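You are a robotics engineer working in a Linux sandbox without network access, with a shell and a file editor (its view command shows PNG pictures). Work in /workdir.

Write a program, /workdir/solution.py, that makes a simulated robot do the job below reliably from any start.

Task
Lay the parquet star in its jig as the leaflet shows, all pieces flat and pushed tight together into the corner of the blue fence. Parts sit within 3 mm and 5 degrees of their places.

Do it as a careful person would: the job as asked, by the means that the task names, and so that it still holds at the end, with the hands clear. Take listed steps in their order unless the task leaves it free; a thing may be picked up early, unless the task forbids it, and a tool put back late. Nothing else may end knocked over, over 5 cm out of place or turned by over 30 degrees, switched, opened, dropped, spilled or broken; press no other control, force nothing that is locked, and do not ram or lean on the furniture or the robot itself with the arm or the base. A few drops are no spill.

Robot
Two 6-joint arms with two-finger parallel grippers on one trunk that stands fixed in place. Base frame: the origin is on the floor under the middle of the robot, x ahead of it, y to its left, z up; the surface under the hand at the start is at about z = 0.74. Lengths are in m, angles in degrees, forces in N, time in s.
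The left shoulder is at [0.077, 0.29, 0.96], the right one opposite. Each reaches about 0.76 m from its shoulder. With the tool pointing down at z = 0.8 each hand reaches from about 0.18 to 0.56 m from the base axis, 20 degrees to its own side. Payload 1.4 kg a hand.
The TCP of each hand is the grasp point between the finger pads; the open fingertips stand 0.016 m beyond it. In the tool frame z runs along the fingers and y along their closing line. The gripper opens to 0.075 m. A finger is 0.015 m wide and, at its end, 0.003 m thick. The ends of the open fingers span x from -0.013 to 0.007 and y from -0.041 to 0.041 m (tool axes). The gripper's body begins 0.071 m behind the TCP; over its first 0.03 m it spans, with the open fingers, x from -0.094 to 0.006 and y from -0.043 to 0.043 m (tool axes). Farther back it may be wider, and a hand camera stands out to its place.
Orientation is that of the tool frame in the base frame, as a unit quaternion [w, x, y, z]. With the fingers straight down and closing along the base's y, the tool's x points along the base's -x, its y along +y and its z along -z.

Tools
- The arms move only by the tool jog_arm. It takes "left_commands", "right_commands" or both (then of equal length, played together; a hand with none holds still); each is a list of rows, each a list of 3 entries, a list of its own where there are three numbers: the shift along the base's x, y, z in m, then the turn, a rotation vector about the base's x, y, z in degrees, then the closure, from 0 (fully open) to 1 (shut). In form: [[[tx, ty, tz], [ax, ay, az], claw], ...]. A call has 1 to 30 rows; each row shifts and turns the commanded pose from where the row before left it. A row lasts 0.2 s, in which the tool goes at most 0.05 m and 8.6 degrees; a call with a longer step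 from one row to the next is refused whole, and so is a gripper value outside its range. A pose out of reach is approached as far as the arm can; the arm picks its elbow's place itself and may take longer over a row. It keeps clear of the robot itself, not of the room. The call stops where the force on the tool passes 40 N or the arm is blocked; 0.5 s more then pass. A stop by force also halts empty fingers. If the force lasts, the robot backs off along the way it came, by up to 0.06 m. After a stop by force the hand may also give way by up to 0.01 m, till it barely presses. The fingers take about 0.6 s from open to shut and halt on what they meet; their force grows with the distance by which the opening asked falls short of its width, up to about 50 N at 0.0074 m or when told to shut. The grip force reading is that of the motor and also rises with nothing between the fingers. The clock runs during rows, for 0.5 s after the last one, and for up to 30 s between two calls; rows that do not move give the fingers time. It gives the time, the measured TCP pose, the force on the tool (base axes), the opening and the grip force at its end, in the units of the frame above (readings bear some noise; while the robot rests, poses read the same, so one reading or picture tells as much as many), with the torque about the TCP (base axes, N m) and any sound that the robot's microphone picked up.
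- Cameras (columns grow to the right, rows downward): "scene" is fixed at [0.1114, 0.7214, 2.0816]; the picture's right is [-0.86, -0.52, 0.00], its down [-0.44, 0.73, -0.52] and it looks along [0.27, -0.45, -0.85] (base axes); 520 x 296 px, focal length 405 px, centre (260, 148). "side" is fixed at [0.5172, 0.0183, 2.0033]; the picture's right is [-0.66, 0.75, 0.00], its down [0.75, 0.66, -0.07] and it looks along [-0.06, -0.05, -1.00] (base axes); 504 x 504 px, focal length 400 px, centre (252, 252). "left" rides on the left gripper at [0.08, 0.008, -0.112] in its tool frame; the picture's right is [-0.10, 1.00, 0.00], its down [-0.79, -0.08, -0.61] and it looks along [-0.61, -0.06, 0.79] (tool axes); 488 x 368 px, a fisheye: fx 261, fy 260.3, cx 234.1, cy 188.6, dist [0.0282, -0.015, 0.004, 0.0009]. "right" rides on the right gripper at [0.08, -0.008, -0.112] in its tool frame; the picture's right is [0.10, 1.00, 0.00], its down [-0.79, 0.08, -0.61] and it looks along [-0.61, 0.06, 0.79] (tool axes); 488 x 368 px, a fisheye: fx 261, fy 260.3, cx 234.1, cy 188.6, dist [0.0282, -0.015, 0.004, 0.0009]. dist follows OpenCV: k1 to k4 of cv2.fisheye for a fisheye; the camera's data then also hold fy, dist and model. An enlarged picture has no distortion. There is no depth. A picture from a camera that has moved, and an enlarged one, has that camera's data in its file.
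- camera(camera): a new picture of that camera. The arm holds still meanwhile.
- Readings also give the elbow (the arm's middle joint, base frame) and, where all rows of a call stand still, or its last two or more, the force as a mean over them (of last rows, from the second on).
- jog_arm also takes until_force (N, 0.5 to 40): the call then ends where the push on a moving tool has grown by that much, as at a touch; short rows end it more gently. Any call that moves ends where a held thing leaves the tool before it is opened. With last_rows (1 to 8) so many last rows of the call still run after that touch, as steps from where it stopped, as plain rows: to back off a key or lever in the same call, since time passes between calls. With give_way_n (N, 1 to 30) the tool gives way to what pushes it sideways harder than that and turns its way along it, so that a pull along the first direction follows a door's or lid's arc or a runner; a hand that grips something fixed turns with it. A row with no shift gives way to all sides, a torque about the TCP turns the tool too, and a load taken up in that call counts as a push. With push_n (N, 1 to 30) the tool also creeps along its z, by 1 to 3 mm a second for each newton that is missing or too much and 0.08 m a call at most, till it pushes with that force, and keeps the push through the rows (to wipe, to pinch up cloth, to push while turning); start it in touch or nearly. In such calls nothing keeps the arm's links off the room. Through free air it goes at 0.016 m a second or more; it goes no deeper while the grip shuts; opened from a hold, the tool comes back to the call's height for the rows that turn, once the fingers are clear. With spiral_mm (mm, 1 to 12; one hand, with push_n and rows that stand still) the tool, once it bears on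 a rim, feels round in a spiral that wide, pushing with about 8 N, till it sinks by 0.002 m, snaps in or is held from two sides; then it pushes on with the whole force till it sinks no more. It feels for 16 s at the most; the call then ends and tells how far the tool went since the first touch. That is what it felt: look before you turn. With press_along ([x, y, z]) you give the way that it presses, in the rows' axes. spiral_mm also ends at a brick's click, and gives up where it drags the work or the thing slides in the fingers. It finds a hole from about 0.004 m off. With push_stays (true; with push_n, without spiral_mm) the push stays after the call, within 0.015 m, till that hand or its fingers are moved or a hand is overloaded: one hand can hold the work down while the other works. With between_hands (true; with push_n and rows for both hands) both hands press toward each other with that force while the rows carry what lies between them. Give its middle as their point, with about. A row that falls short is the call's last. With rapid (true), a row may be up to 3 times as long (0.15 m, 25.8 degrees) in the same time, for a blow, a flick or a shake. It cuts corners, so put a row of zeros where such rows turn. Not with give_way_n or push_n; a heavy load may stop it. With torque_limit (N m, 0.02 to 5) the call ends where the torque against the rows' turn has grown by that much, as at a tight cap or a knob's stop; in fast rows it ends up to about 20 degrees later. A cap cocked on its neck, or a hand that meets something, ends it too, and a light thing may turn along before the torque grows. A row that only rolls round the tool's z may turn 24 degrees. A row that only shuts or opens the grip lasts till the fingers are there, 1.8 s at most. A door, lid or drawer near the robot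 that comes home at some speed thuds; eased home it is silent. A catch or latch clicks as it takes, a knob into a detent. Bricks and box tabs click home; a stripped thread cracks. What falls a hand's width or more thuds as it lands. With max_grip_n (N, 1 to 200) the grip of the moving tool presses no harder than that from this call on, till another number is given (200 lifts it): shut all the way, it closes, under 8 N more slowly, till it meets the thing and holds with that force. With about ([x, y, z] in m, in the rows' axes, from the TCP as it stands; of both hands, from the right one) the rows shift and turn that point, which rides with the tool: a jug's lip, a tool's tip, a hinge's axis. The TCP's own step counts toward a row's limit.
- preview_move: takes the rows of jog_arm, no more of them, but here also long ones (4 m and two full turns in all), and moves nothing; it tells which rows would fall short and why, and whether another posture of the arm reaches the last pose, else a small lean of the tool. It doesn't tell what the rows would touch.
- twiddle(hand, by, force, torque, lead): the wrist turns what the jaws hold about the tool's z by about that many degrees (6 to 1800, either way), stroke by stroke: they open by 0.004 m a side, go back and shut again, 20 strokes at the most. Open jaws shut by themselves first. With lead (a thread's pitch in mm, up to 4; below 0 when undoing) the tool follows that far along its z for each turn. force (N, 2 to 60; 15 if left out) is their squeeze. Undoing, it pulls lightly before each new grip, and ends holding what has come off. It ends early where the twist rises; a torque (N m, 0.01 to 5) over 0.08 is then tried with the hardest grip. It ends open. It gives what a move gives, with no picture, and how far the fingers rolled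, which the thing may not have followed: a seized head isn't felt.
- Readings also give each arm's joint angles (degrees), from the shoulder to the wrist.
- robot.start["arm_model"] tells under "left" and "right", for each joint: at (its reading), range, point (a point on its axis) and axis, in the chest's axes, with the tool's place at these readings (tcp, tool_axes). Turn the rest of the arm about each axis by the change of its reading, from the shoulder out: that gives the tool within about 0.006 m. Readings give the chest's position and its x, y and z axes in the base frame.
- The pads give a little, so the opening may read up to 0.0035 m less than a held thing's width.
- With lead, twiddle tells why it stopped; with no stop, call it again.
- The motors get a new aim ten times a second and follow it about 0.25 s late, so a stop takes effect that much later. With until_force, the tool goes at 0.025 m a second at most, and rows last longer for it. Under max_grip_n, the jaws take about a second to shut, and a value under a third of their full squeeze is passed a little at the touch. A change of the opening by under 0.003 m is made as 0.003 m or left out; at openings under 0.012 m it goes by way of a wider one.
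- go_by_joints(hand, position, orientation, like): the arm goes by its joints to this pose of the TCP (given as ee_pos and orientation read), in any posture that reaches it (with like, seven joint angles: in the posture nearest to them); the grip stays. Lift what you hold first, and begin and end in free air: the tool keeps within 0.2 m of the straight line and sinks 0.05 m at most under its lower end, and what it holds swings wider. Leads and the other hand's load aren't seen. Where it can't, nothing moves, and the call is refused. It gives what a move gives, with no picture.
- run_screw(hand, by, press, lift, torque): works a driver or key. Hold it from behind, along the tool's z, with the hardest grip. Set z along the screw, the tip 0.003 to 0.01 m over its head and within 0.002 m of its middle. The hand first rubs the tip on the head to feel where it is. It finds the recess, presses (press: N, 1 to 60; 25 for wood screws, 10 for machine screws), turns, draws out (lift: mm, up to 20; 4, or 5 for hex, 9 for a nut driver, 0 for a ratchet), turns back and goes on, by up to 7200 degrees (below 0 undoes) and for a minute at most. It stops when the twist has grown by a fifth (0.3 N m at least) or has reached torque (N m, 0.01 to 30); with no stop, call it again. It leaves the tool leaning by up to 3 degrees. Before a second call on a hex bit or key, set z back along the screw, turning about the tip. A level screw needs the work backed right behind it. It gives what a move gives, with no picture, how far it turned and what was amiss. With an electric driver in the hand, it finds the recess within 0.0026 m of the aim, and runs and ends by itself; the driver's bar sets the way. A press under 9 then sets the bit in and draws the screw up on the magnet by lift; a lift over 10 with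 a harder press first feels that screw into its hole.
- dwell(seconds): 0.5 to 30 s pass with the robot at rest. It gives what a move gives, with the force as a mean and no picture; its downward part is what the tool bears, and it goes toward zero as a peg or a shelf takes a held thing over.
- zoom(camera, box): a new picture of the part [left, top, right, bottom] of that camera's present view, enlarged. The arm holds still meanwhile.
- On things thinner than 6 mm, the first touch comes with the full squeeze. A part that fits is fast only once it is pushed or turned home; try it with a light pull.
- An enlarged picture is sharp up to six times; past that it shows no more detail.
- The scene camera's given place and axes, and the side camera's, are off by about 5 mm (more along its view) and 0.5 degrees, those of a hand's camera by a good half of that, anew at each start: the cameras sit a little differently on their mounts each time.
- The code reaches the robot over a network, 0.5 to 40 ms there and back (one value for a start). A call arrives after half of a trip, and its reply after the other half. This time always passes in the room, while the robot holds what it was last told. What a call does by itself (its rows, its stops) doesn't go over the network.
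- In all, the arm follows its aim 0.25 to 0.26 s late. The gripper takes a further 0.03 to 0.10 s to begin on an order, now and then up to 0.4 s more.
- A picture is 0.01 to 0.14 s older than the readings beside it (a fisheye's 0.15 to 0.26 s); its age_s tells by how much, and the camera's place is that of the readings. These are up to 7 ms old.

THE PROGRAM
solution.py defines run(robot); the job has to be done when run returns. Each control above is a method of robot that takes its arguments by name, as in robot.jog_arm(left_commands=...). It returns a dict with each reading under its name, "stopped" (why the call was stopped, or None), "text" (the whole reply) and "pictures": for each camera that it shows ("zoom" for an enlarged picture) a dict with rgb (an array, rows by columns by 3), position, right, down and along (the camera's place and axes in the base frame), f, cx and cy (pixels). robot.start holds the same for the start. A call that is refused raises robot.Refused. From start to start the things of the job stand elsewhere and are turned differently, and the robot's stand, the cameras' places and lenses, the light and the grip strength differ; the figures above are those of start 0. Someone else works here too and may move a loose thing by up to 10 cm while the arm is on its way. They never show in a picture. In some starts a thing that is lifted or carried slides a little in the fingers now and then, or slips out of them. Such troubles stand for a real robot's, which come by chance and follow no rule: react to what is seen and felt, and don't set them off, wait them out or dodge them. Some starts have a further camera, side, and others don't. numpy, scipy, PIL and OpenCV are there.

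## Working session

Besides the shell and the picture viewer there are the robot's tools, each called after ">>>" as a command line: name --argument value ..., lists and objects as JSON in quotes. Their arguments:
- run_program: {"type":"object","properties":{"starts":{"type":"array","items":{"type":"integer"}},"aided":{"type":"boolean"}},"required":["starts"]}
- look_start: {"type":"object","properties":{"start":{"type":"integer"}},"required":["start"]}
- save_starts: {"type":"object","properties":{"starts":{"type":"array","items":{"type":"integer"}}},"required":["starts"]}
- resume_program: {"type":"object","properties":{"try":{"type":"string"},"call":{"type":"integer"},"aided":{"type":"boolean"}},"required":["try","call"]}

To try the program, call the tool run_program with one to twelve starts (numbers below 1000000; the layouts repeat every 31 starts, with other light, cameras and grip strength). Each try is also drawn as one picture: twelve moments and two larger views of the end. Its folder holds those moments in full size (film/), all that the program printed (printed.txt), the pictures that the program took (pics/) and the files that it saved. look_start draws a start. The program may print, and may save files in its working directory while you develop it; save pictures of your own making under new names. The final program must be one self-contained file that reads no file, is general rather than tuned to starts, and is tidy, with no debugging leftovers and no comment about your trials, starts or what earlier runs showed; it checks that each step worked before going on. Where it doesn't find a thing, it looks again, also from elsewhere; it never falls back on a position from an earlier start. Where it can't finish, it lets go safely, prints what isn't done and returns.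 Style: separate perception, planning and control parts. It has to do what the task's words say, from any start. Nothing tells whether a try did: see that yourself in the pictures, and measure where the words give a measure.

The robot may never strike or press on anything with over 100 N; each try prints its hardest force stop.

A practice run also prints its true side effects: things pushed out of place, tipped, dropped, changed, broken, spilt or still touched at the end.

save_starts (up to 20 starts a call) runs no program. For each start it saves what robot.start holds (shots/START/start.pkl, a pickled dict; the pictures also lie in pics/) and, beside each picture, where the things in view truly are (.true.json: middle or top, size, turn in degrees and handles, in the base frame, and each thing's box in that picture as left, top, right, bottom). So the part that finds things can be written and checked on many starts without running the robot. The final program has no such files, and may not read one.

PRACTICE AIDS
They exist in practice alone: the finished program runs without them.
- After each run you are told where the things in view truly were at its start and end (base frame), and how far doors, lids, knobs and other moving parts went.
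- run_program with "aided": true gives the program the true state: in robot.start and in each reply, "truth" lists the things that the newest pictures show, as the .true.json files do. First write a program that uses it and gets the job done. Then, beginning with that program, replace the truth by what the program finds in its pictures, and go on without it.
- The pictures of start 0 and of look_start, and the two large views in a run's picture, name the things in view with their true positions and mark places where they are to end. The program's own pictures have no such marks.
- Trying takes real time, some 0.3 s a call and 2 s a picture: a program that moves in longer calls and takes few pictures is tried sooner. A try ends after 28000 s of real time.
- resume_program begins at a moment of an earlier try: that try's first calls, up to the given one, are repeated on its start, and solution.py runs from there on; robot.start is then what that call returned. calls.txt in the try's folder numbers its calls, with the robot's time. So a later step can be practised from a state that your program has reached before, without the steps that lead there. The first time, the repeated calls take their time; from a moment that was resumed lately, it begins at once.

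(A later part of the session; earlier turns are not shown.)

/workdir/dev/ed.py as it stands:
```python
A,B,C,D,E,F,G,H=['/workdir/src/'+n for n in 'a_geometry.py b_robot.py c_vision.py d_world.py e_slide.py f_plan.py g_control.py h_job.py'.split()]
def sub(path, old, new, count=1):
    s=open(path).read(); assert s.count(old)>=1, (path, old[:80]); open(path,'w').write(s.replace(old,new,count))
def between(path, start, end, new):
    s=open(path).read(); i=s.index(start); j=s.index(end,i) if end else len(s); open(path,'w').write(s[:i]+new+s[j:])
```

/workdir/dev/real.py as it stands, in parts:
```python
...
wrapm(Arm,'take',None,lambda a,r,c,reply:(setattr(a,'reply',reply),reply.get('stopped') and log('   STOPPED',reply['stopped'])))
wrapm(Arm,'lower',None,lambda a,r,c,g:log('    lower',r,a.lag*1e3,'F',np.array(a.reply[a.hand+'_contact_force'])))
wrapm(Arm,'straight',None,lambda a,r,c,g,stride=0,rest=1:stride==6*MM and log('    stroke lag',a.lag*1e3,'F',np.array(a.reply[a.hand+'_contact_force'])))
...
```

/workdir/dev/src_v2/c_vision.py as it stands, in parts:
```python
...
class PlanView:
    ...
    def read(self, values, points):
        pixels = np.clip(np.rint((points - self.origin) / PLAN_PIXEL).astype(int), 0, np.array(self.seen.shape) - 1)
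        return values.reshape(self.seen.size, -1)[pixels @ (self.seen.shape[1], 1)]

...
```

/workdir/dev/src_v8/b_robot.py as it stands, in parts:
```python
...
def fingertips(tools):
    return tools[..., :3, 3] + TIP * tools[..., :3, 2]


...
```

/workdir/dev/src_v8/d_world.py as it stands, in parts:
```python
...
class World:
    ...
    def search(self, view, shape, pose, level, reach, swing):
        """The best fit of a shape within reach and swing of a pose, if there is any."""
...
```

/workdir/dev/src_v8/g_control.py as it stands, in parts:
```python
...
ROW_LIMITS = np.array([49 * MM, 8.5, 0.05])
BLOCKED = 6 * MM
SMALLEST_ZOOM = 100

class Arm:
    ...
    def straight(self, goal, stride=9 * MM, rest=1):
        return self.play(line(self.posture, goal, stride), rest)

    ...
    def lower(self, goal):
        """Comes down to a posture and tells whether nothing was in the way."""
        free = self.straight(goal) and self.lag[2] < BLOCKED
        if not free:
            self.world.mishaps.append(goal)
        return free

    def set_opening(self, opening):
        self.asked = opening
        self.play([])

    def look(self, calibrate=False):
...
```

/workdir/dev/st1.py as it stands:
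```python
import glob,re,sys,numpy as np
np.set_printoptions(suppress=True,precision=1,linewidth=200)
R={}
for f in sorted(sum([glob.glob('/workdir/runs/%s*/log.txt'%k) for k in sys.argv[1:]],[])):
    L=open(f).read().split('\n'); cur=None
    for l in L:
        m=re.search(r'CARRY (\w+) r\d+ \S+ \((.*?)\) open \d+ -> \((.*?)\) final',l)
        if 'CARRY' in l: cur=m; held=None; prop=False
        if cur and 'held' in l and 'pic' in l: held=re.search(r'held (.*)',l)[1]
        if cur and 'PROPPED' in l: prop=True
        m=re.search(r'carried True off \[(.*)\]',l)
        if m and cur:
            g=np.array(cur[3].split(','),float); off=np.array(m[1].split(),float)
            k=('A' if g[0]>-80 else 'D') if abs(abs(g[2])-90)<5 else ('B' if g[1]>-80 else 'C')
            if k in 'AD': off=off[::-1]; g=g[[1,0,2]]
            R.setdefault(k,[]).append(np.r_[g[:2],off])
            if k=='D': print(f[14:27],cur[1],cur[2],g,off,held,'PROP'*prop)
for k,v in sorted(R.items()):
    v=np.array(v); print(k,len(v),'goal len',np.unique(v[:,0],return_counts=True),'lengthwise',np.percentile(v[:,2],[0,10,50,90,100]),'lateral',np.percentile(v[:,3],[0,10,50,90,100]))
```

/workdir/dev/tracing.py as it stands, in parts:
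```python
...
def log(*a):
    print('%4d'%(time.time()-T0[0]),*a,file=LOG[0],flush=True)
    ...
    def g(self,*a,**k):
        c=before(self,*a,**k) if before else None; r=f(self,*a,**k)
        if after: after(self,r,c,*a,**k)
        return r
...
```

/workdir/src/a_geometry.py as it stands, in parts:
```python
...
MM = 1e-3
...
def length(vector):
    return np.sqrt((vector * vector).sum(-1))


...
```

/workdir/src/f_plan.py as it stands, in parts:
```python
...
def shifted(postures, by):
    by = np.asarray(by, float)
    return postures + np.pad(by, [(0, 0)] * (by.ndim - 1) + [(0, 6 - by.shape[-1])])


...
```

```bash
cd /workdir/dev; python st1.py 064 | tail -18; grep -E "RAKE|RESCUE|NOTFLAT|STOPPED|ANEW|SEEK|SEARCH|lower False|picked False|UNFIN|PROPPED" ../runs/064*/log.txt | cut -c8-200
```

```text
064_start190/ right 567,-293,746 h88 t12 r0 [-130. -253.  -90.] [-0.1  0.7] 0.95 [-0.14  0.02 -0.66] -0.0 
064_start203/ right 332,-154,744 h-13 t0 r0 [-130. -253.  -90.] [ 4.1 -3.5] 0.85 [0.19 0.12 0.72] 0.8 
064_start205/ left 378,-95,746 h-29 t12 r0 [-130. -253.  -90.] [-5.5 -4.2] 0.68 [-1.88 -0.36 -3.08] 2.5 
064_start206/ right 592,-176,748 h81 t35 r0 [-130. -253.  -90.] [-0.8  5.4] 0.72 [ 1.83 -0.05 -1.96] -0.2 
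064_start208/ left 588,233,748 h-85 t35 r0 [-130. -253.  -90.] [2.  4.5] 0.80 [ 0.69  0.15 -0.8 ] -0.1 
064_start209/ left 599,361,746 h-107 t-15 r0 [-130. -253.  -90.] [ 6.4 -3.7] 0.46 [ 1.11 -0.71 -2.98] 2.6 
064_start210/ left 588,338,748 h82 t35 r0 [-136.  -89.   90.] [ 1.9 -1.9] 0.74 [ 0.15  0.13 -0.01] -1.0 
064_start210/ right 340,-141,746 h-67 t12 r0 [-130. -253.  -90.] [-2.9  0.4] 0.93 [-0.17 -0.06  0.26] -0.3 
064_start211/ right 602,-368,746 h105 t-15 r0 [-130. -253.  -90.] [1.8 0.9] 0.89 [-0.62 -0.07  1.67] -0.3 
064_start213/ left 392,121,746 h36 t12 r0 [-130. -253.  -90.] [ 2.9 -2.9] 0.61 [-2.39 -0.94 -4.1 ] -5.1 
064_start221/ right 573,-282,746 h89 t12 r0 [-130. -253.  -90.] [ 2.5 -2.8] 0.92 [ 0.08  0.16 -1.59] 0.5 
064_start226/ left 601,204,748 h-77 t35 r0 [-130. -253.  -90.] [-3.3 -3.8] 0.66 [-1.44  0.13 -2.3 ] -0.8 
064_start252/ right 569,-289,746 h89 t12 r0 [-130. -253.  -90.] [-3.   0.4] 0.93 [ 0.59  0.12 -0.02] 0.3 
A 11 goal len (array([-136., -133.]), array([2, 9])) lengthwise [-5.2 -2.9 -0.2  1.5  1.8] lateral [-2.4 -1.6 -0.6  0.2  3. ]
B 12 goal len (array([-169., -159., -151., -145.]), array([1, 1, 8, 2])) lengthwise [-2.3 -1.8 -0.3  1.3  1.4] lateral [-2.1 -1.7 -0.2  1.3  3.8]
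C 12 goal len (array([-133.]), array([12])) lengthwise [-3.4 -3.3  1.1  5.1  5.2] lateral [-4.1 -2.8 -0.   5.   6.3]
D 13 goal len (array([-136., -130.]), array([ 1, 12])) lengthwise [-5.5 -3.2  1.8  3.8  6.4] lateral [-4.2 -3.8 -1.9  3.7  5.4]
/064_start190/log.txt:  68 SEARCH, have 18
/064_start208/log.txt: 911 SEARCH, have 19
/064_start209/log.txt: 357    STOPPED stopped in row 8 (left hand): the held thing left the tool; the commanded pose is now the measured one
/064_start209/log.txt:1214    STOPPED stopped in row 25 (left hand): the held thing left the tool; the commanded pose is now the measured one
/064_start209/log.txt:1382     lower False [ 0.63 -2.34  6.23] F [-1.1 -0.8  1.6]
/064_start209/log.txt:1479     lower False [ 0.21 -2.73  6.01] F [-0.7 -0.3  2.2]
/064_start209/log.txt:1580     lower False [ 1.61 -4.02  6.61] F [-0.6  0.1  1.7]
/064_start210/log.txt:1260    STOPPED stopped in row 7 (right hand): the held thing left the tool; the commanded pose is now the measured one
/064_start211/log.txt: 612    STOPPED stopped in row 8 (right hand): the held thing left the tool; the commanded pose is now the measured one
/064_start211/log.txt: 910    STOPPED stopped in row 26 (left hand): the force on the tool passed its limit at 40 N (the readings are from after the stop); the commanded pose is now the measure
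/064_start213/log.txt:  88     lower False [-2.15  0.79  7.44] F [ 1.2 -0.9 11.5]
/064_start213/log.txt: 336     picked False 57.2
/064_start213/log.txt: 351     picked False 57.2
/064_start213/log.txt: 363     picked False 56.7
/064_start213/log.txt: 380     picked False 56.7
/064_start213/log.txt: 387     picked False 56.7
/064_start213/log.txt: 829    STOPPED stopped in row 1 (left hand): the force on the tool passed its limit at 47 N (the readings are from after the stop); the commanded pose is now the measured
/064_start213/log.txt: 832     picked False 57.0
/064_start213/log.txt:1274     picked False 57.2
/064_start213/log.txt:1364     lower False [2.23 6.24 8.6 ] F [-3.5 -4.5 19. ]
/064_start221/log.txt: 182 SEEK s6 (457,240,71)
/064_start226/log.txt:  60 SEARCH, have 19
/064_start226/log.txt: 207    STOPPED stopped in row 6 (left hand): the held thing left the tool; the commanded pose is now the measured one
/064_start226/log.txt: 446     lower False [  8.47 -10.17   9.  ] F [ 1.6 -0.9  3.1]
/064_start226/log.txt: 451     lower False [ 6.37 -9.73  8.5 ] F [ 1.6 -2.3  3.4]
/064_start252/log.txt: 158 SEEK r4 (384,142,-180)
/064_start252/log.txt: 195    STOPPED stopped in row 12 (left hand): the held thing left the tool; the commanded pose is now the measured one
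```

```bash
cd /workdir/runs; awk '$1>=310 && $1<=420' 064_start213/log.txt | cut -c1-170; echo ....; awk '$1>=805 && $1<=850' 064_start213/log.txt | cut -c1-170; echo; awk '$1>=885 && $1<=925' 064_start211/log.txt | cut -c1-170
```

```text
 312     lower True [-0.72 -1.14  0.95] F [-2.  -2.1  2. ]
 313     stroke lag [-3.99 -3.88 -1.28] F [-3.6 -3.6  1. ]
 319       pic 47 r tip [-0.6   2.17  0.92] seen 10 0.81 J0.83 
 321       pic 48 r tip [-0.21  0.38  0.12] seen 6 0.81 J0.87 
 322       unpropped r12 0.84
 323    pushed (511,1,180) miss [ 0.05 -0.14] 0.2 | T1(-1.0,-0.2,1.9)
 323 ===== T2
 332       pic 49 l tip [-2.76  6.36  2.47] seen 4 0.73  
 333 CARRY left t3 (520,298,52) (515,301,746 h52 t12 r0) open 57 -> (-228,-71,-72) STAGE cost 5.5
 335     lower True [-0.93 -0.09  3.55] F [-0.5  0.9  0.8]
 335     shut 0.0
 336     picked False 57.2
 339       pic 50 l tip [-6.34 -4.62  2.29] seen 4 0.81  t3 moved 44
 344       pic 51 l tip [ 5.31 -4.89 -5.05] seen 4 0.80  t3 moved 4
 346       stray t3 1 (533,339,z9 n1.00) 1.88 flat
 346    carried False off [123.21 397.15] 116.8
 347 CARRY left t3 (533,341,44) (527,344,746 h44 t12 r0) open 57 -> (-246,-103,-81) STAGE cost 5.6
 350     lower True [-0.62 -0.51  2.48] F [-2.8  0.   1.6]
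 351     shut 0.0
 351     picked False 57.2
 354       pic 52 l tip [-8.15  2.46  5.38] seen 3 0.84  t3 moved 45
 358       pic 53 l tip [ 4.8   0.13 -3.62] seen 4 0.79  
 359       stray t3 1 (560,374,z9 n1.00) 1.83 flat
 359    carried False off [169.11 463.21] 99.9
 359 CARRY left t3 (562,374,18) (558,380,746 h18 t12 r0) open 57 -> (-239,-61,-89) STAGE cost 5.4
 362     lower True [ 2.01 -1.36  2.98] F [-0.1  0.9  2.2]
 363     shut 0.0
 363     picked False 56.7
 368       pic 54 l tip [1.03 0.09 0.18] seen 3 0.69  LOST t3 0.77 t4 moved 47
 372       pic 55 l tip [ 0.59 -0.95 -0.74] seen 5 0.68  
 375       pic 56 l tip [-3.3   2.36 -0.35] seen 2 0.79  FOUND t3(655,361,-96)
 375    carried False off [255.65 408.5 ] -6.1
 376 CARRY left t4 (602,385,-8) (603,391,747 h-8 t24 r0) open 57 -> (-226,-80,-61) STAGE cost 5.6
 378     lower True [0.48 1.5  5.45] F [-0.4 -1.1  1.6]
 379     shut 0.0
 380     picked False 56.7
 383       pic 57 l tip [ 2.   -1.16  1.46] seen 3 0.84  t4 moved 15
 383    carried False off [194.44 465.89] 52.0
 384 CARRY left t4 (607,399,-10) (609,405,747 h-10 t24 r0) open 57 -> (-316,-98,-109) STAGE cost 6.0
 386     lower True [-0.11  2.    3.93] F [2.2 0.2 1. ]
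 386     shut 0.0
 387     picked False 56.7
 390       pic 58 l tip [ 0.09  0.04 -0.01] seen 1 0.83  LOST t4 0.86
 394       pic 59 l tip [ 0.22  0.06 -0.03] seen 3 0.72  t3 moved 61 FOUND t4(660,385,-54)
 394    carried False off [338.06 470.01] 55.6
 394 fetch ['t3', 't4', 't14']
 396 PUSH left t4 (660,385,-54) (708,405,750 h9 t52 r0) open 0 by [-63. -20.] gain 57.9 expect (612,361,-33)
 399     lower True [-0.2   1.13  2.43] F [-5.8 -0.8  2.3]
 402     stroke lag [4.72 1.66 4.94] F [ 4.5  0.8 -0.7]
 406       pic 60 l tip [-1.6   0.63  2.04] seen 4 0.80  t4 moved 15
 406    pushed (606,372,-48) miss [-5.85 11.16] -15.6 | T1(-1.0,-0.2,1.9)
 407 CARRY left t4 (606,372,-48) (613,375,748 h-48 t35 r0) open 57 -> (-232,-78,-109) STAGE cost 5.9
 409     lower True [ 0.03 -0.05  3.17] F [0.4 0.3 1. ]
 410     shut 37.3
 410     picked True 37.3
 415       pic 61 l tip [-0.17 -2.32 -0.83] seen 4 0.85  held 0.84 [-4.46 -0.45  5.63] 1.0
 417     lower True [-0.59  1.97  1.63] F [-2.2  0.1  1.6]
....
 808       pic 100 l tip [-0.11 -2.02 -0.83] seen 13 0.84 J0.78 s2 moved 5
 809    carried True off [-5.38  1.66] -0.1
 812 PUSH left s2 (427,-46,-1) (396,-83,759 h-33 t17 r0) open 0 by [38. 26.] gain 19.3 expect (448,-39,-1)
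 816     lower True [-2.2   1.64  4.54] F [-1.   2.1  0.2]
 818     stroke lag [-3.34 -1.89  5.76] F [-4.3  4.1  0.4]
 821       pic 101 l tip [ 0.79  1.32 -0.03] seen 9 0.82 J0.67 
 822    pushed (447,-39,-1) miss [-0.16 -0.02] -0.0 | 
 822 ===== D6
 825       pic 102 l tip [ 0.65 -2.85 -0.19] seen 2 0.91  
 826 CARRY left w8 (322,203,153) (322,202,747 h-50 t24 r0) open 57 -> (-174,-117,157) final cost 1.7
 829     lower True [-2.3   3.01  2.54] F [-1.2  0.1  2.9]
 829    STOPPED stopped in row 1 (left hand): the force on the tool passed its limit at 47 N (the readings are from after the stop); the commanded pose is now the measure
 830     shut 20.8
 832     picked False 57.0
 836       pic 103 l tip [-0.03 -0.41  0.29] seen 2 0.87  w8 moved 9
 836    carried False off [-133.08  301.24] -1.4
 836 CARRY left w8 (331,202,155) (331,202,747 h-47 t24 r0) open 57 -> (-174,-117,157) final cost 3.0
 839     lower True [ 0.1   2.21 -0.14] F [-0.6  0.2  1.6]
 840     shut 37.3
 840     picked True 37.3
 847       pic 104 l tip [ 2.88  4.01 -0.71] seen 11 0.79 J0.64 held 0.81 [-3.81 -1.12  2.29] 0.7
 849     lower True [-0.18  2.43  1.98] F [-2.1  2.5  1.6]

 887 PUSH left m14 (414,-65,24) (366,-97,759 h-31 t19 r0) open 0 by [14.  9.] gain 4.9 expect (418,-62,22)
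 890     lower True [ 1.6   0.59 -0.19] F [-0.1  0.5  1.2]
 890     stroke lag [ 1.2   0.9  -1.14] F [-3.2  3.8  0.7]
 896       pic 102 l tip [-1.25 -1.37 -0.07] seen 15 0.86 J0.57 
 896    pushed (421,-60,22) miss [2.36 1.66] 0.5 | D6(-1.1,-0.1,0.7) D8(0.3,-1.0,-1.2)
 896 ===== D7
 896 fetch ['w4']
 904       pic 103 l tip [-1.68 -1.02 -0.35] seen 1 0.73  
 906       stray w4 1 (763,287,z9 n1.00) 1.74 flat
 908 DRAG left w4 (762,286,65) (794,296,761 h-17 t48 r90) open 0 by [-36.   6.] gain 18.5 expect (733,292,65)
 910    STOPPED stopped in row 26 (left hand): the force on the tool passed its limit at 40 N (the readings are from after the stop); the commanded pose is now the measur
 919       pic 104 l tip [0.78 0.16 2.56] seen 1 0.86  w4 moved 8
 919    pushed (770,287,67) miss [37.16 -4.65] 1.1 | D6(-1.1,-0.1,0.7) D8(0.3,-1.0,-1.2)
 919 fetch ['w4']
 923 DRAG left w4 (770,287,67) (794,277,761 h-17 t48 r90) open 0 by [-36.   6.] gain 18.3 expect (740,292,67)
```

```bash
cd /workdir/runs; awk '$1>=1370 && $1<=1400' 064_start209/log.txt | cut -c1-170; echo ....; awk '$1>=430 && $1<=480' 064_start226/log.txt | cut -c1-170; echo; awk '$1>=170 && $1<=200' 064_start221/log.txt | cut -c1-170
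```

```text
1374       pic 141 r tip [ 0.23  0.41 -0.54] seen 19 0.92  
1378 PUSH right t16 (383,34,-95) (345,-10,758 h-5 t2 r0) open 44 by [14. 26.] gain 5.6 expect (388,38,-93)
1382     lower False [ 0.63 -2.34  6.23] F [-1.1 -0.8  1.6]
1388       pic 142 r tip [-1.43  1.14 -0.22] seen 17 0.92  
1388    pushed (383,34,-95) miss [-5.52 -3.62] -2.2 | T4(-6.0,-4.9,-2.7)
1392 PUSH right t16 (383,34,-95) (351,54,758 h-4 t1 r0) open 44 by [25. 17.] gain 5.8 expect (389,39,-92)
1396     lower True [ 1.04 -2.76  4.68] F [0.2 0.1 1.7]
1399     stroke lag [-8.83 -8.88  6.61] F [-6.7 -7.8  3. ]
....
 432       pic 67 l tip [0.31 2.32 0.66] seen 6 0.88  
 432 CARRY left w4 (370,259,87) (370,257,748 h-70 t35 r0) open 57 -> (-114,-80,67) final cost 4.5
 435     lower True [-0.4   0.37  1.56] F [0.5 0.1 1.8]
 436     shut 37.6
 436     picked True 37.6
 444       pic 68 l tip [-0.05  0.4  -0.47] seen 10 0.75 J0.73 held 0.81 [-2.29 -0.05  2.49] -1.4
 446     lower False [  8.47 -10.17   9.  ] F [ 1.6 -0.9  3.1]
 450       pic 69 l tip [-0.77 -0.4  -0.92] seen 10 0.74 J0.73 t1 moved 4 m11 moved 8 t17 moved 9 held 0.82 [0.08 0.24 0.19] 0.2
 451     lower False [ 6.37 -9.73  8.5 ] F [ 1.6 -2.3  3.4]
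 458     lower True [-0.97 -0.65  1.26] F [0.1 0.4 1.8]
 462       pic 70 l tip [0.79 0.04 0.54] seen 6 0.83  w4 moved 4
 462    carried False off [-83.82 328.5 ] 22.9
 468       pic 71 r tip [-0.   -2.11 -0.26] seen 3 0.88  
 468 CARRY right w14 (395,-394,-2) (393,-393,746 h-25 t12 r0) open 57 -> (-126,-98,67) final cost 4.2
 470     lower True [-0.1   1.3   1.12] F [-0.5  0.2  1.9]
 471     shut 37.4
 471     picked True 37.4
 476       pic 72 r tip [-0.97 -2.46  0.03] seen 9 0.76 J0.81 m11 moved 5 held 0.94 [-3.02  0.24  2.92] 0.3
 478     lower True [-0.56  1.34  1.26] F [0.4 0.4 1. ]

 170 CARRY left s5 (434,371,57) (433,370,746 h57 t12 r0) open 73 -> (-64,-70,0) final cost 1.4
 172     lower True [-0.78 -1.99  1.22] F [-0.6  0.4  1.6]
 172     shut 53.6
 172     picked True 53.6
 176       pic 31 l tip [-0.17  1.78  0.38] seen 6 0.84 J0.73 held 0.93 [-1.72  0.03  1.49] -0.2
 178     lower True [-2.4  -0.34  1.85] F [-4.2  2.   0.7]
 182       pic 32 l tip [-0.45 -2.29  0.2 ] seen 8 0.86 J0.79 LOST s6 0.90
 182    carried True off [-2.45 -0.98] 0.3
 182 SEEK s6 (457,240,71)
 185       pic 33 l tip [-0.34  0.88  0.23] seen 7 0.87 J0.65 FOUND s6(398,277,74)
 185    sought True (398,277,74)
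 190       pic 34 l tip [ 0.92  0.57 -0.38] seen 8 0.87 J0.79 
 192 PUSH left s5 (480,90,-1) (445,55,759 h-22 t10 r0) open 0 by [25. 31.] gain 19.2 expect (492,106,-1)
 194     lower True [-1.03 -1.28  2.16] F [-0.9  0.   2.6]
 195     stroke lag [-5.78 -8.01  2.88] F [-6.1 -0.7  2.2]
 199       pic 35 l tip [-0.75 -1.84  0.09] seen 8 0.90 J0.84 
 199    pushed (492,105,-1) miss [-0.51 -0.44] -0.0 | A(-0.4,-1.0,0.0)
 199 ===== T1
```

```bash
cd /workdir/dev; cat > st2.py <<'E'
import glob,re,sys,numpy as np
np.set_printoptions(suppress=True,precision=1,linewidth=200)
P=[];U=[]
for f in sorted(sum([glob.glob('/workdir/runs/%s*/log.txt'%k) for k in sys.argv[1:]],[])):
    L=open(f).read().split('\n'); cur=None
    for i,l in enumerate(L):
        m=re.search(r'CARRY (\w+) (\w)\d+ \S+ \((.*?) h(\S+) t(\S+)',l)
        if m:
            ls=[x for x in L[i+1:i+8]]; lo=[re.search(r'lower (\w+) \[(.*?)\] F \[(.*?)\]',x) for x in ls]; lo=[x for x in lo if x]
            pk=[re.search(r'picked (\w+)',x) for x in ls]; pk=[x for x in pk if x]
            if lo and pk:
                lag=np.array(lo[0][2].split(),float); h=np.radians(float(m[4]))
                P.append((m[2]=='t',pk[0][1]=='True',lo[0][1]=='True',lag[0]*np.cos(h)+lag[1]*np.sin(h),-lag[0]*np.sin(h)+lag[1]*np.cos(h),lag[2],float(lo[0][3].split()[2]),float(m[5]),int(f.split('start')[1].split('/')[0])))
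        if ' PUSH ' in l:
            lo=re.search(r'lower (\w+) \[(.*?)\] F \[(.*?)\]',L[i+1])
            if lo: U.append((lo[1]=='True',*map(float,lo[2].split()),float(lo[3].split()[2])))
P=np.array(P,float);U=np.array(U,float)
print(len(P),'picks; lag pct',np.percentile(P[:,3:6],[1,10,50,90,99],axis=0).T)
for tri in (0,1):
  for lo,hi in [(-9,0),(0,1),(1,2),(2,3),(3,4),(4,6),(6,20)]:
    s=(P[:,0]==tri)&(P[:,5]>=lo)&(P[:,5]<hi); print('tri',tri,lo,hi,s.sum(),'fail',(P[s,1]==0).sum())
print(P[P[:,1]==0])
print(len(U),'pushes; lag z',np.percentile(U[:,3],[1,10,50,90,99]),'blocked',(U[:,0]==0).sum()); print(U[U[:,0]==0])
E
python st2.py 05 06
```

```text
850 picks; lag pct [[-5.5 -2.8 -0.5  1.7  3.7]
 [-4.3 -2.3  0.1  2.4  4.5]
 [-3.6 -1.5  0.9  3.   6. ]]
tri 0 -9 0 202 fail 0
tri 0 0 1 152 fail 2
tri 0 1 2 153 fail 1
tri 0 2 3 91 fail 1
tri 0 3 4 38 fail 0
tri 0 4 6 23 fail 0
tri 0 6 20 9 fail 9
tri 1 -9 0 48 fail 0
tri 1 0 1 42 fail 2
tri 1 1 2 47 fail 2
tri 1 2 3 27 fail 2
tri 1 3 4 13 fail 2
tri 1 4 6 5 fail 1
tri 1 6 20 0 fail 0
[[  0.    0.    0.    2.1  -0.6  12.6  15.4  24.  173. ]
 [  0.    0.    0.    0.8  -2.8   7.2   1.4  35.  175. ]
 [  0.    0.    0.    1.   -2.5   6.5   1.1  24.  175. ]
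 [  0.    0.    0.   -0.6  -2.    7.3   2.3  35.  175. ]
 [  0.    0.    0.    0.7  -1.1  13.3  15.6  35.  176. ]
 [  0.    0.    0.   -1.4   4.3  10.7   2.   12.  177. ]
 [  0.    0.    0.    1.5   1.5   6.2   0.5  35.  191. ]
 [  0.    0.    0.    1.9   2.1   6.1   0.2  35.  191. ]
 [  0.    0.    0.    0.8   1.4   6.3   1.   35.  191. ]
 [  0.    0.    1.   -0.9  -0.7   1.    1.5  45.  192. ]
 [  1.    0.    1.    0.7  -1.6   1.6   1.6  24.  193. ]
 [  0.    0.    1.    0.4   0.5   0.5   1.7  35.  194. ]
 [  0.    0.    1.   -1.    0.2   2.    2.2  24.  194. ]
 [  1.    0.    1.   -0.9   2.1   1.7   1.9  45.  196. ]
 [  1.    0.    1.   -1.1   0.8   0.8   2.   45.  196. ]
 [  1.    0.    1.   -0.6   0.7   3.5   0.8  12.  213. ]
 [  1.    0.    1.   -0.8   0.1   2.5   1.6  12.  213. ]
 [  1.    0.    1.    1.5  -1.9   3.    2.2  12.  213. ]
 [  1.    0.    1.    0.3   1.6   5.5   1.6  24.  213. ]
 [  1.    0.    1.   -0.5   2.    3.9   1.   24.  213. ]
 [  0.    0.    1.   -3.8   0.2   2.5   2.9  24.  213. ]
 [  1.    0.    1.    2.2  -1.    0.8   1.1  35.  213. ]]
1542 pushes; lag z [-3.7 -1.5  0.9  3.4  6.4] blocked 23
[[ 0.   1.9 -0.7 10.6 21.6]
 [ 0.   1.9 -3.3  8.4 17.6]
 [ 0.  -1.4  2.3  7.8 14.7]
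 [ 0.   3.1  4.8  7.6  6.5]
 [ 0.   2.5  3.5  7.6  6.5]
 [ 0.   1.3  9.2 11.8 21.4]
 [ 0.  -2.8  3.7 11.2 20.2]
 [ 0.  -1.4  3.7 12.5 20.4]
 [ 0.   3.2  0.2  6.2  2.7]
 [ 0.   3.3  1.1  6.7  1.1]
 [ 0.   3.1  0.5  6.1  1.7]
 [ 0.  -2.3  1.5  6.3  1.8]
 [ 0.   3.5 -3.   6.5  1.2]
 [ 0.   2.1 -1.4  6.2  2.1]
 [ 0.   1.5  0.6  7.4  1.5]
 [ 0.   0.1 -0.3  6.9  1.1]
 [ 0.  -0.3  0.9  6.   1. ]
 [ 0.   3.5  0.3  8.1  9.9]
 [ 0.   7.5  3.  10.9 11.4]
 [ 0.   0.6 -2.3  6.2  1.6]
 [ 0.   0.2 -2.7  6.   2.2]
 [ 0.   1.6 -4.   6.6  1.7]
 [ 0.   2.2  6.2  8.6 19. ]]
```

```bash
cd /workdir/dev; cp -r ../src src_v9; python - <<'E'
from ed import *
sub(G,'''BLOCKED = 6 * MM
''','''# A tool that stops short by a little is sent on by as much; one that stays this far up rests on something.
SLIGHT_LAG, MOST_MADE_UP, BLOCKED = 3 * MM, 4 * MM, 6 * MM
''')
sub(G,'''        """Comes down to a posture and tells whether nothing was in the way."""
        free = self.straight(goal) and self.lag[2] < BLOCKED
        if not free:
''','''        """Comes down to a posture and tells whether nothing was in the way.

        Empty fingers have to get there closely, so what the joints' friction holds them back by is made up for.
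        """
        free, highest = self.straight(goal), goal[2] + BLOCKED
        if free and not self.load and length(self.lag) > SLIGHT_LAG and self.lag[2] < BLOCKED + MOST_MADE_UP / 2:
            free, highest = self.straight(shifted(goal, -np.clip(self.lag, -MOST_MADE_UP, MOST_MADE_UP))), highest - MM
        free = free and fingertips(self.tool)[2] < highest
        if not free:
''')
sub('real.py',"log('    lower',r,a.lag*1e3,","log('    lower',r,(fingertips(a.tool)-g[:3])*1e3,'sent',(a.posture-g)[:3]*1e3,")
sub('st2.py',r"\[(.*?)\] F \[",r"\[(.*?)\].* F \[",2)
E
awk 'length>120' ../src/*.py; grep -n "lower" real.py st2.py | cut -c1-220
```

```text
real.py:31:wrapm(Arm,'lower',None,lambda a,r,c,g:log('    lower',r,(fingertips(a.tool)-g[:3])*1e3,'sent',(a.posture-g)[:3]*1e3,'F',np.array(a.reply[a.hand+'_contact_force'])))
st2.py:9:            ls=[x for x in L[i+1:i+8]]; lo=[re.search(r'lower (\w+) \[(.*?)\].* F \[(.*?)\]',x) for x in ls]; lo=[x for x in lo if x]
st2.py:15:            lo=re.search(r'lower (\w+) \[(.*?)\].* F \[(.*?)\]',L[i+1])
```

>>> run_program --starts '[213,209,191,175]'

```text
start 213: the program ran to its end; ended at 2858 s after 1034 calls; force stops 0; side effects: none; picture: runs/065_start213/film.png
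truly, at the start (base frame, m): maple diamond middle [0.345, 0.096, 0.749], turned -14.0 degrees; walnut diamond middle [0.336, -0.178, 0.749], turned 104.0 degrees; maple diamond middle [0.458, 0.112, 0.749], turned -83.0 degrees; walnut diamond middle [0.383, -0.344, 0.749], turned -171.0 degrees; maple diamond middle [0.35, -0.445, 0.749], turned 70.0 degrees; walnut diamond middle [0.326, 0.207, 0.749], turned 154.0 degrees; maple diamond middle [0.473, -0.55, 0.749], turned -165.0 degrees; walnut diamond middle [0.794, 0.231, 0.749], turned 144.0 degrees; oak square middle [0.544, 0.081, 0.749], turned -68.0 degrees; cherry triangle middle [0.627, 0.371, 0.749], turned -81.0 degrees; ash border strip middle [0.432, 0.373, 0.749], turned 95.0 degrees; oak square middle [0.692, -0.183, 0.749], turned 174.0 degrees; cherry triangle middle [0.512, -0.451, 0.749], turned -179.0 degrees; ash border strip middle [0.614, -0.395, 0.749], turned -97.0 degrees; oak square middle [0.34, 0.011, 0.749], turned -176.0 degrees; cherry triangle middle [0.52, 0.308, 0.749], turned 53.0 degrees
truly, at the end (base frame, m): maple diamond middle [0.541, -0.145, 0.761], turned -68.0 degrees; walnut diamond middle [0.541, -0.052, 0.761], turned 68.0 degrees; maple diamond middle [0.475, -0.118, 0.761], turned -157.0 degrees; walnut diamond middle [0.568, -0.118, 0.761], turned 158.0 degrees; maple diamond middle [0.502, -0.052, 0.761], turned 113.0 degrees; walnut diamond middle [0.474, -0.079, 0.761], turned 158.0 degrees; maple diamond middle [0.568, -0.079, 0.761], turned -158.0 degrees; walnut diamond middle [0.502, -0.145, 0.761], turned 68.0 degrees; oak square middle [0.455, -0.033, 0.761], turned -90.0 degrees; cherry triangle middle [0.446, -0.099, 0.761], turned -90.0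 degrees; ash border strip middle [0.628, -0.099, 0.761], turned 90.0 degrees; oak square middle [0.456, -0.165, 0.761], turned -180.0 degrees; cherry triangle middle [0.595, -0.098, 0.761], turned 90.0 degrees; ash border strip middle [0.521, 0.008, 0.761], turned -180.0 degrees; oak square middle [0.587, -0.164, 0.761], turned 90.0 degrees; cherry triangle middle [0.521, -0.025, 0.761], turned -180.0 degrees
DONE {'carry': 29, 'push': 60, 'fetch': 15, 'anew': 1} cpu 325 max err 1.5

start 209: the program ran to its end; ended at 2169 s after 779 calls; force stops 0; side effects: none; picture: runs/065_start209/film.png
truly, at the start (base frame, m): maple diamond middle [0.26, 0.254, 0.749], turned 65.0 degrees; walnut diamond middle [0.297, -0.157, 0.749], turned 169.0 degrees; maple diamond middle [0.374, 0.285, 0.749], turned -156.0 degrees; walnut diamond middle [0.405, -0.174, 0.749], turned -100.0 degrees; maple diamond middle [0.291, -0.395, 0.749], turned 51.0 degrees; walnut diamond middle [0.314, 0.408, 0.749], turned -88.0 degrees; maple diamond middle [0.388, -0.323, 0.749], turned -89.0 degrees; walnut diamond middle [0.431, 0.418, 0.749], turned -56.0 degrees; oak square middle [0.483, 0.284, 0.749], turned 84.0 degrees; cherry triangle middle [0.711, 0.354, 0.749], turned 171.0 degrees; ash border strip middle [0.563, 0.332, 0.749], turned -95.0 degrees; oak square middle [0.487, -0.161, 0.749], turned -90.0 degrees; cherry triangle middle [0.765, -0.221, 0.749], turned -158.0 degrees; ash border strip middle [0.562, -0.256, 0.749], turned -83.0 degrees; oak square middle [0.591, 0.572, 0.749], turned 105.0 degrees; cherry triangle middle [0.442, 0.582, 0.749], turned 70.0 degrees
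truly, at the end (base frame, m): maple diamond middle [0.424, 0.032, 0.761], turned 23.0 degrees; walnut diamond middle [0.452, 0.005, 0.761], turned -111.0 degrees; maple diamond middle [0.452, 0.098, 0.761], turned 113.0 degrees; walnut diamond middle [0.518, 0.032, 0.761], turned 158.0 degrees; maple diamond middle [0.491, 0.005, 0.761], turned -67.0 degrees; walnut diamond middle [0.425, 0.071, 0.761], turned -22.0 degrees; maple diamond middle [0.518, 0.071, 0.761], turned 23.0 degrees; walnut diamond middle [0.491, 0.098, 0.761], turned -112.0 degrees; oak square middle [0.537, 0.117, 0.761], turned 90.0 degrees; cherry triangle middle [0.471, 0.125, 0.761], turned -180.0 degrees; ash border strip middle [0.578, 0.051, 0.761], turned 90.0 degrees; oak square middle [0.537, -0.015, 0.761], turned -90.0 degrees; cherry triangle middle [0.396, 0.053, 0.761], turned -89.0 degrees; ash border strip middle [0.471, -0.057, 0.761], turned 0.0 degrees; oak square middle [0.405, -0.015, 0.761], turned 0.0 degrees; cherry triangle middle [0.472, -0.024, 0.761], turned -1.0 degrees
DONE {'search': 1, 'carry': 21, 'push': 38, 'fetch': 2} cpu 237 max err 1.4

start 191: the program ran to its end; ended at 2381 s after 837 calls; force stops 0; side effects: none; picture: runs/065_start191/film.png
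truly, at the start (base frame, m): maple diamond middle [0.416, 0.21, 0.749], turned -92.0 degrees; walnut diamond middle [0.389, -0.393, 0.749], turned 56.0 degrees; maple diamond middle [0.496, 0.174, 0.749], turned -101.0 degrees; walnut diamond middle [0.462, -0.246, 0.749], turned 3.0 degrees; maple diamond middle [0.404, -0.536, 0.749], turned -96.0 degrees; walnut diamond middle [0.384, 0.406, 0.749], turned -61.0 degrees; maple diamond middle [0.485, -0.39, 0.749], turned -101.0 degrees; walnut diamond middle [0.503, 0.333, 0.749], turned -67.0 degrees; oak square middle [0.578, 0.214, 0.749], turned 78.0 degrees; cherry triangle middle [0.467, 0.482, 0.749], turned -86.0 degrees; ash border strip middle [0.658, 0.245, 0.749], turned -89.0 degrees; oak square middle [0.587, -0.264, 0.749], turned -83.0 degrees; cherry triangle middle [0.486, -0.537, 0.749], turned -99.0 degrees; ash border strip middle [0.665, -0.355, 0.749], turned -90.0 degrees; oak square middle [0.397, 0.071, 0.749], turned -93.0 degrees; cherry triangle middle [0.646, 0.451, 0.749], turned 45.0 degrees
truly, at the end (base frame, m): maple diamond middle [0.524, -0.068, 0.761], turned -157.0 degrees; walnut diamond middle [0.618, -0.068, 0.761], turned 157.0 degrees; maple diamond middle [0.552, -0.002, 0.761], turned -68.0 degrees; walnut diamond middle [0.591, -0.002, 0.761], turned 67.0 degrees; maple diamond middle [0.618, -0.029, 0.761], turned 22.0 degrees; walnut diamond middle [0.525, -0.029, 0.761], turned 158.0 degrees; maple diamond middle [0.591, -0.095, 0.761], turned -68.0 degrees; walnut diamond middle [0.552, -0.095, 0.761], turned 67.0 degrees; oak square middle [0.506, 0.017, 0.761], turned 90.0 degrees; cherry triangle middle [0.571, 0.025, 0.761], turned 180.0 degrees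; ash border strip middle [0.678, -0.049, 0.761], turned 90.0 degrees; oak square middle [0.637, -0.115, 0.761], turned -90.0 degrees; cherry triangle middle [0.645, -0.049, 0.761], turned 90.0 degrees; ash border strip middle [0.571, 0.058, 0.761], turned -180.0 degrees; oak square middle [0.505, -0.115, 0.761], turned -90.0 degrees; cherry triangle middle [0.497, -0.048, 0.761], turned -89.0 degrees
DONE {'fetch': 7, 'push': 45, 'carry': 25} cpu 250 max err 1.6

start 175: the program ran to its end; ended at 1901 s after 680 calls; force stops 0; side effects: none; picture: runs/065_start175/film.png
truly, at the start (base frame, m): maple diamond middle [0.302, 0.331, 0.749], turned -120.0 degrees; walnut diamond middle [0.388, -0.125, 0.749], turned -76.0 degrees; maple diamond middle [0.382, 0.35, 0.749], turned -89.0 degrees; walnut diamond middle [0.303, 0.02, 0.749], turned 65.0 degrees; maple diamond middle [0.269, -0.241, 0.749], turned -119.0 degrees; walnut diamond middle [0.345, 0.474, 0.749], turned 179.0 degrees; maple diamond middle [0.38, -0.218, 0.749], turned 3.0 degrees; walnut diamond middle [0.574, 0.607, 0.749], turned 6.0 degrees; oak square middle [0.477, 0.305, 0.749], turned -92.0 degrees; cherry triangle middle [0.419, 0.598, 0.749], turned -151.0 degrees; ash border strip middle [0.564, 0.419, 0.749], turned -95.0 degrees; oak square middle [0.487, -0.107, 0.749], turned -81.0 degrees; cherry triangle middle [0.474, -0.291, 0.749], turned -163.0 degrees; ash border strip middle [0.563, -0.27, 0.749], turned -89.0 degrees; oak square middle [0.492, 0.393, 0.749], turned -82.0 degrees; cherry triangle middle [0.755, 0.471, 0.749], turned -168.0 degrees
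truly, at the end (base frame, m): maple diamond middle [0.452, 0.148, 0.761], turned 113.0 degrees; walnut diamond middle [0.491, 0.148, 0.761], turned -112.0 degrees; maple diamond middle [0.518, 0.121, 0.761], turned 22.0 degrees; walnut diamond middle [0.452, 0.055, 0.761], turned 68.0 degrees; maple diamond middle [0.425, 0.082, 0.761], turned -157.0 degrees; walnut diamond middle [0.518, 0.082, 0.761], turned 157.0 degrees; maple diamond middle [0.491, 0.055, 0.761], turned 112.0 degrees; walnut diamond middle [0.424, 0.121, 0.761], turned -22.0 degrees; oak square middle [0.537, 0.034, 0.761], turned -90.0 degrees; cherry triangle middle [0.545, 0.101, 0.761], turned 90.0 degrees; ash border strip middle [0.578, 0.101, 0.761], turned 90.0 degrees; oak square middle [0.405, 0.167, 0.761], turned 0.0 degrees; cherry triangle middle [0.471, 0.175, 0.761], turned -180.0 degrees; ash border strip middle [0.471, 0.208, 0.761], turned 180.0 degrees; oak square middle [0.537, 0.167, 0.761], turned -90.0 degrees; cherry triangle middle [0.396, 0.101, 0.761], turned -89.0 degrees
DONE {'carry': 21, 'push': 36, 'fetch': 6} cpu 205 max err 1.3
```

```bash
cd /workdir/dev; python st2.py 065; grep -E "RAKE|RESCUE|NOTFLAT|STOPPED|ANEW|SEEK|SEARCH|lower False|picked False|UNFIN|PROPPED" ../runs/065*/log.txt | cut -c8-160; grep -h "lower" ../runs/065_start213/log.txt | grep -v "sent \[0. 0. 0.\]" | head -30
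```

```text
96 picks; lag pct [[-2.3 -1.5 -0.3  0.9  2. ]
 [-2.4 -1.6 -0.1  1.   1.8]
 [-2.4 -1.5 -0.   1.8  2.8]]
tri 0 -9 0 38 fail 0
tri 0 0 1 15 fail 0
tri 0 1 2 14 fail 0
tri 0 2 3 6 fail 0
tri 0 3 4 0 fail 0
tri 0 4 6 0 fail 0
tri 0 6 20 0 fail 0
tri 1 -9 0 11 fail 3
tri 1 0 1 8 fail 1
tri 1 1 2 2 fail 0
tri 1 2 3 2 fail 0
tri 1 3 4 0 fail 0
tri 1 4 6 0 fail 0
tri 1 6 20 0 fail 0
[[  1.    0.    1.   -0.3  -1.4   0.7   1.6  12.  213. ]
 [  1.    0.    1.    0.1  -0.6  -1.7   0.8  35.  213. ]
 [  1.    0.    1.   -1.1  -1.   -0.6   1.3  35.  213. ]
 [  1.    0.    1.   -0.8  -1.   -1.    1.3  45.  213. ]]
171 pushes; lag z [-3.5 -2.  -0.3  1.9  5.3] blocked 3
[[ 0.   2.6  3.7  5.4  9.6]
 [ 0.   1.3  6.3 10.4  9.8]
 [ 0.   4.5  1.8  5.3  8.8]]
/065_start191/log.txt: 127     lower False [2.62 3.71 5.37] sent [-3.13 -1.83 -4.  ] F [ 1.1 -0.4  9.6]
/065_start191/log.txt: 980     lower False [ 1.34  6.26 10.43] sent [0. 0. 0.] F [-3.   0.3  9.8]
/065_start209/log.txt:  47 SEARCH, have 19
/065_start209/log.txt: 124     lower False [4.5  1.78 5.31] sent [-3.37 -0.87 -4.  ] F [-1.5  0.3  8.8]
/065_start209/log.txt: 936    STOPPED stopped in row 5 (left hand): the held thing left the tool; the commanded pose is now the measured one
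/065_start213/log.txt:  65     lower False [-0.56  0.49  6.02] sent [0. 0. 0.] F [ 3.1 -2.2  9.2]
/065_start213/log.txt:  69     lower False [-0.2   0.11  6.42] sent [0. 0. 0.] F [ 1.1 -0.2  8.7]
/065_start213/log.txt: 264     picked False 56.4
/065_start213/log.txt:1043     picked False 48.6
/065_start213/log.txt:1061     picked False 57.2
/065_start213/log.txt:1080     picked False 57.2
/065_start213/log.txt:1169 ANEW S4 D7(0.1,-0.7,1.7) S4(0.5,-2.2,2.3) T3(0.8,-1.4,0.5) T4(-0.9,-0.1,-2.0)
 225     lower True [-0.2  -0.62 -2.18] sent [-0.88  0.16 -3.49] F [ 2.8 -0.7  0.2]
 251     lower True [0.46 0.63 0.67] sent [-0.66  2.93 -1.42] F [-0.7 -0.8  1.1]
 294     lower True [ 0.87 -0.04  0.01] sent [-2.02  1.56 -2.63] F [0.  0.  1.2]
 337     lower True [ 0.41 -0.54 -0.26] sent [-0.88  2.6  -1.86] F [ 0.5 -0.5  0.4]
 394     lower True [ 1.34 -0.64 -0.49] sent [-0.52  2.56 -2.24] F [-4.7 -3.1  0.5]
 402     lower True [-0.58 -0.33 -1.99] sent [ 0.05  1.58 -2.91] F [-0.4 -0.2  1.2]
 412     lower True [ 0.75  0.15 -0.96] sent [ 0.    3.08 -2.27] F [-4.8 -2.5  0.3]
 461     lower True [-0.14 -0.73 -0.4 ] sent [-1.96  1.95 -1.41] F [1.4 0.7 0.7]
 469     lower True [-0.06  0.79  0.01] sent [-0.7   2.96 -0.97] F [-1.9 -2.4  1.6]
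 521     lower True [ 0.05  0.1  -0.89] sent [-1.51  3.84  0.28] F [ 2.3 -0.4 -0.9]
 569     lower True [-0.05  0.9  -0.03] sent [-1.52  3.16 -1.18] F [-2.8 -2.4  0.6]
 585     lower True [-1.78 -0.67 -2.91] sent [-2.42  3.86 -0.98] F [ 6.   0.4 -1.5]
 594     lower True [ 0.29 -0.23 -0.91] sent [-1.32  2.83 -0.92] F [ 1.7 -0.9  0.7]
 679     lower True [-0.15 -0.74 -1.56] sent [-0.01  1.02 -4.  ] F [-5.   0.2  1.2]
 691     lower True [ 0.19 -0.5  -0.7 ] sent [-1.3   3.15 -2.84] F [-3.1 -4.5  1.9]
 704     lower True [ 0.2  -0.81 -0.73] sent [-0.44  3.11 -3.09] F [ 1.1 -0.2  1.6]
 714     lower True [2.19 1.09 1.44] sent [-0.75  4.   -2.31] F [-0.1 -0.1  1.3]
 739     lower True [ 2.02 -2.94 -1.84] sent [-3.14  1.54  1.12] F [-1.6  1.7 -0.3]
 758     lower True [-0.55 -0.93 -0.21] sent [-0.29  3.58 -3.7 ] F [-3.6 -1.6  0.3]
 839     lower True [ 0.42 -0.38 -0.39] sent [-0.14  4.   -4.  ] F [0.  0.3 0.8]
 869     lower True [-0.12  0.14 -1.61] sent [-0.24  2.76 -3.47] F [ 0.4 -0.8  0.8]
 923     lower True [ 0.9  -0.92  0.63] sent [-0.06  3.07 -2.07] F [-5.4 -1.1  1.4]
 934     lower True [-0.56 -0.47 -0.41] sent [-0.16  3.09 -2.4 ] F [-2.6 -1.4  1. ]
 961     lower True [ 0.92 -1.15  1.44] sent [ 0.03  1.96 -2.74] F [-4.8  1.4  1.7]
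 967     lower True [-0.7  -0.58 -1.99] sent [-1.17  1.57 -3.24] F [-5.9  1.9  0.3]
 985     lower True [-0.82 -1.44 -0.61] sent [-1.05  4.   -3.86] F [1.8 0.1 0.3]
 996     lower True [ 0.7  -0.56 -0.18] sent [-0.42  3.37 -3.06] F [ 0.7 -1.1  1.1]
1006     lower True [-0.11  0.18 -0.8 ] sent [-0.27  3.67 -4.  ] F [-4.2 -1.5  0.7]
1015     lower True [ 0.15  0.25 -0.57] sent [-1.4   3.57 -3.56] F [-0.1 -0.1  1.7]
1042     lower True [ 0.51 -0.37 -1.7 ] sent [0.29 3.24 0.21] F [ 4.1 -0.6  0.8]
```

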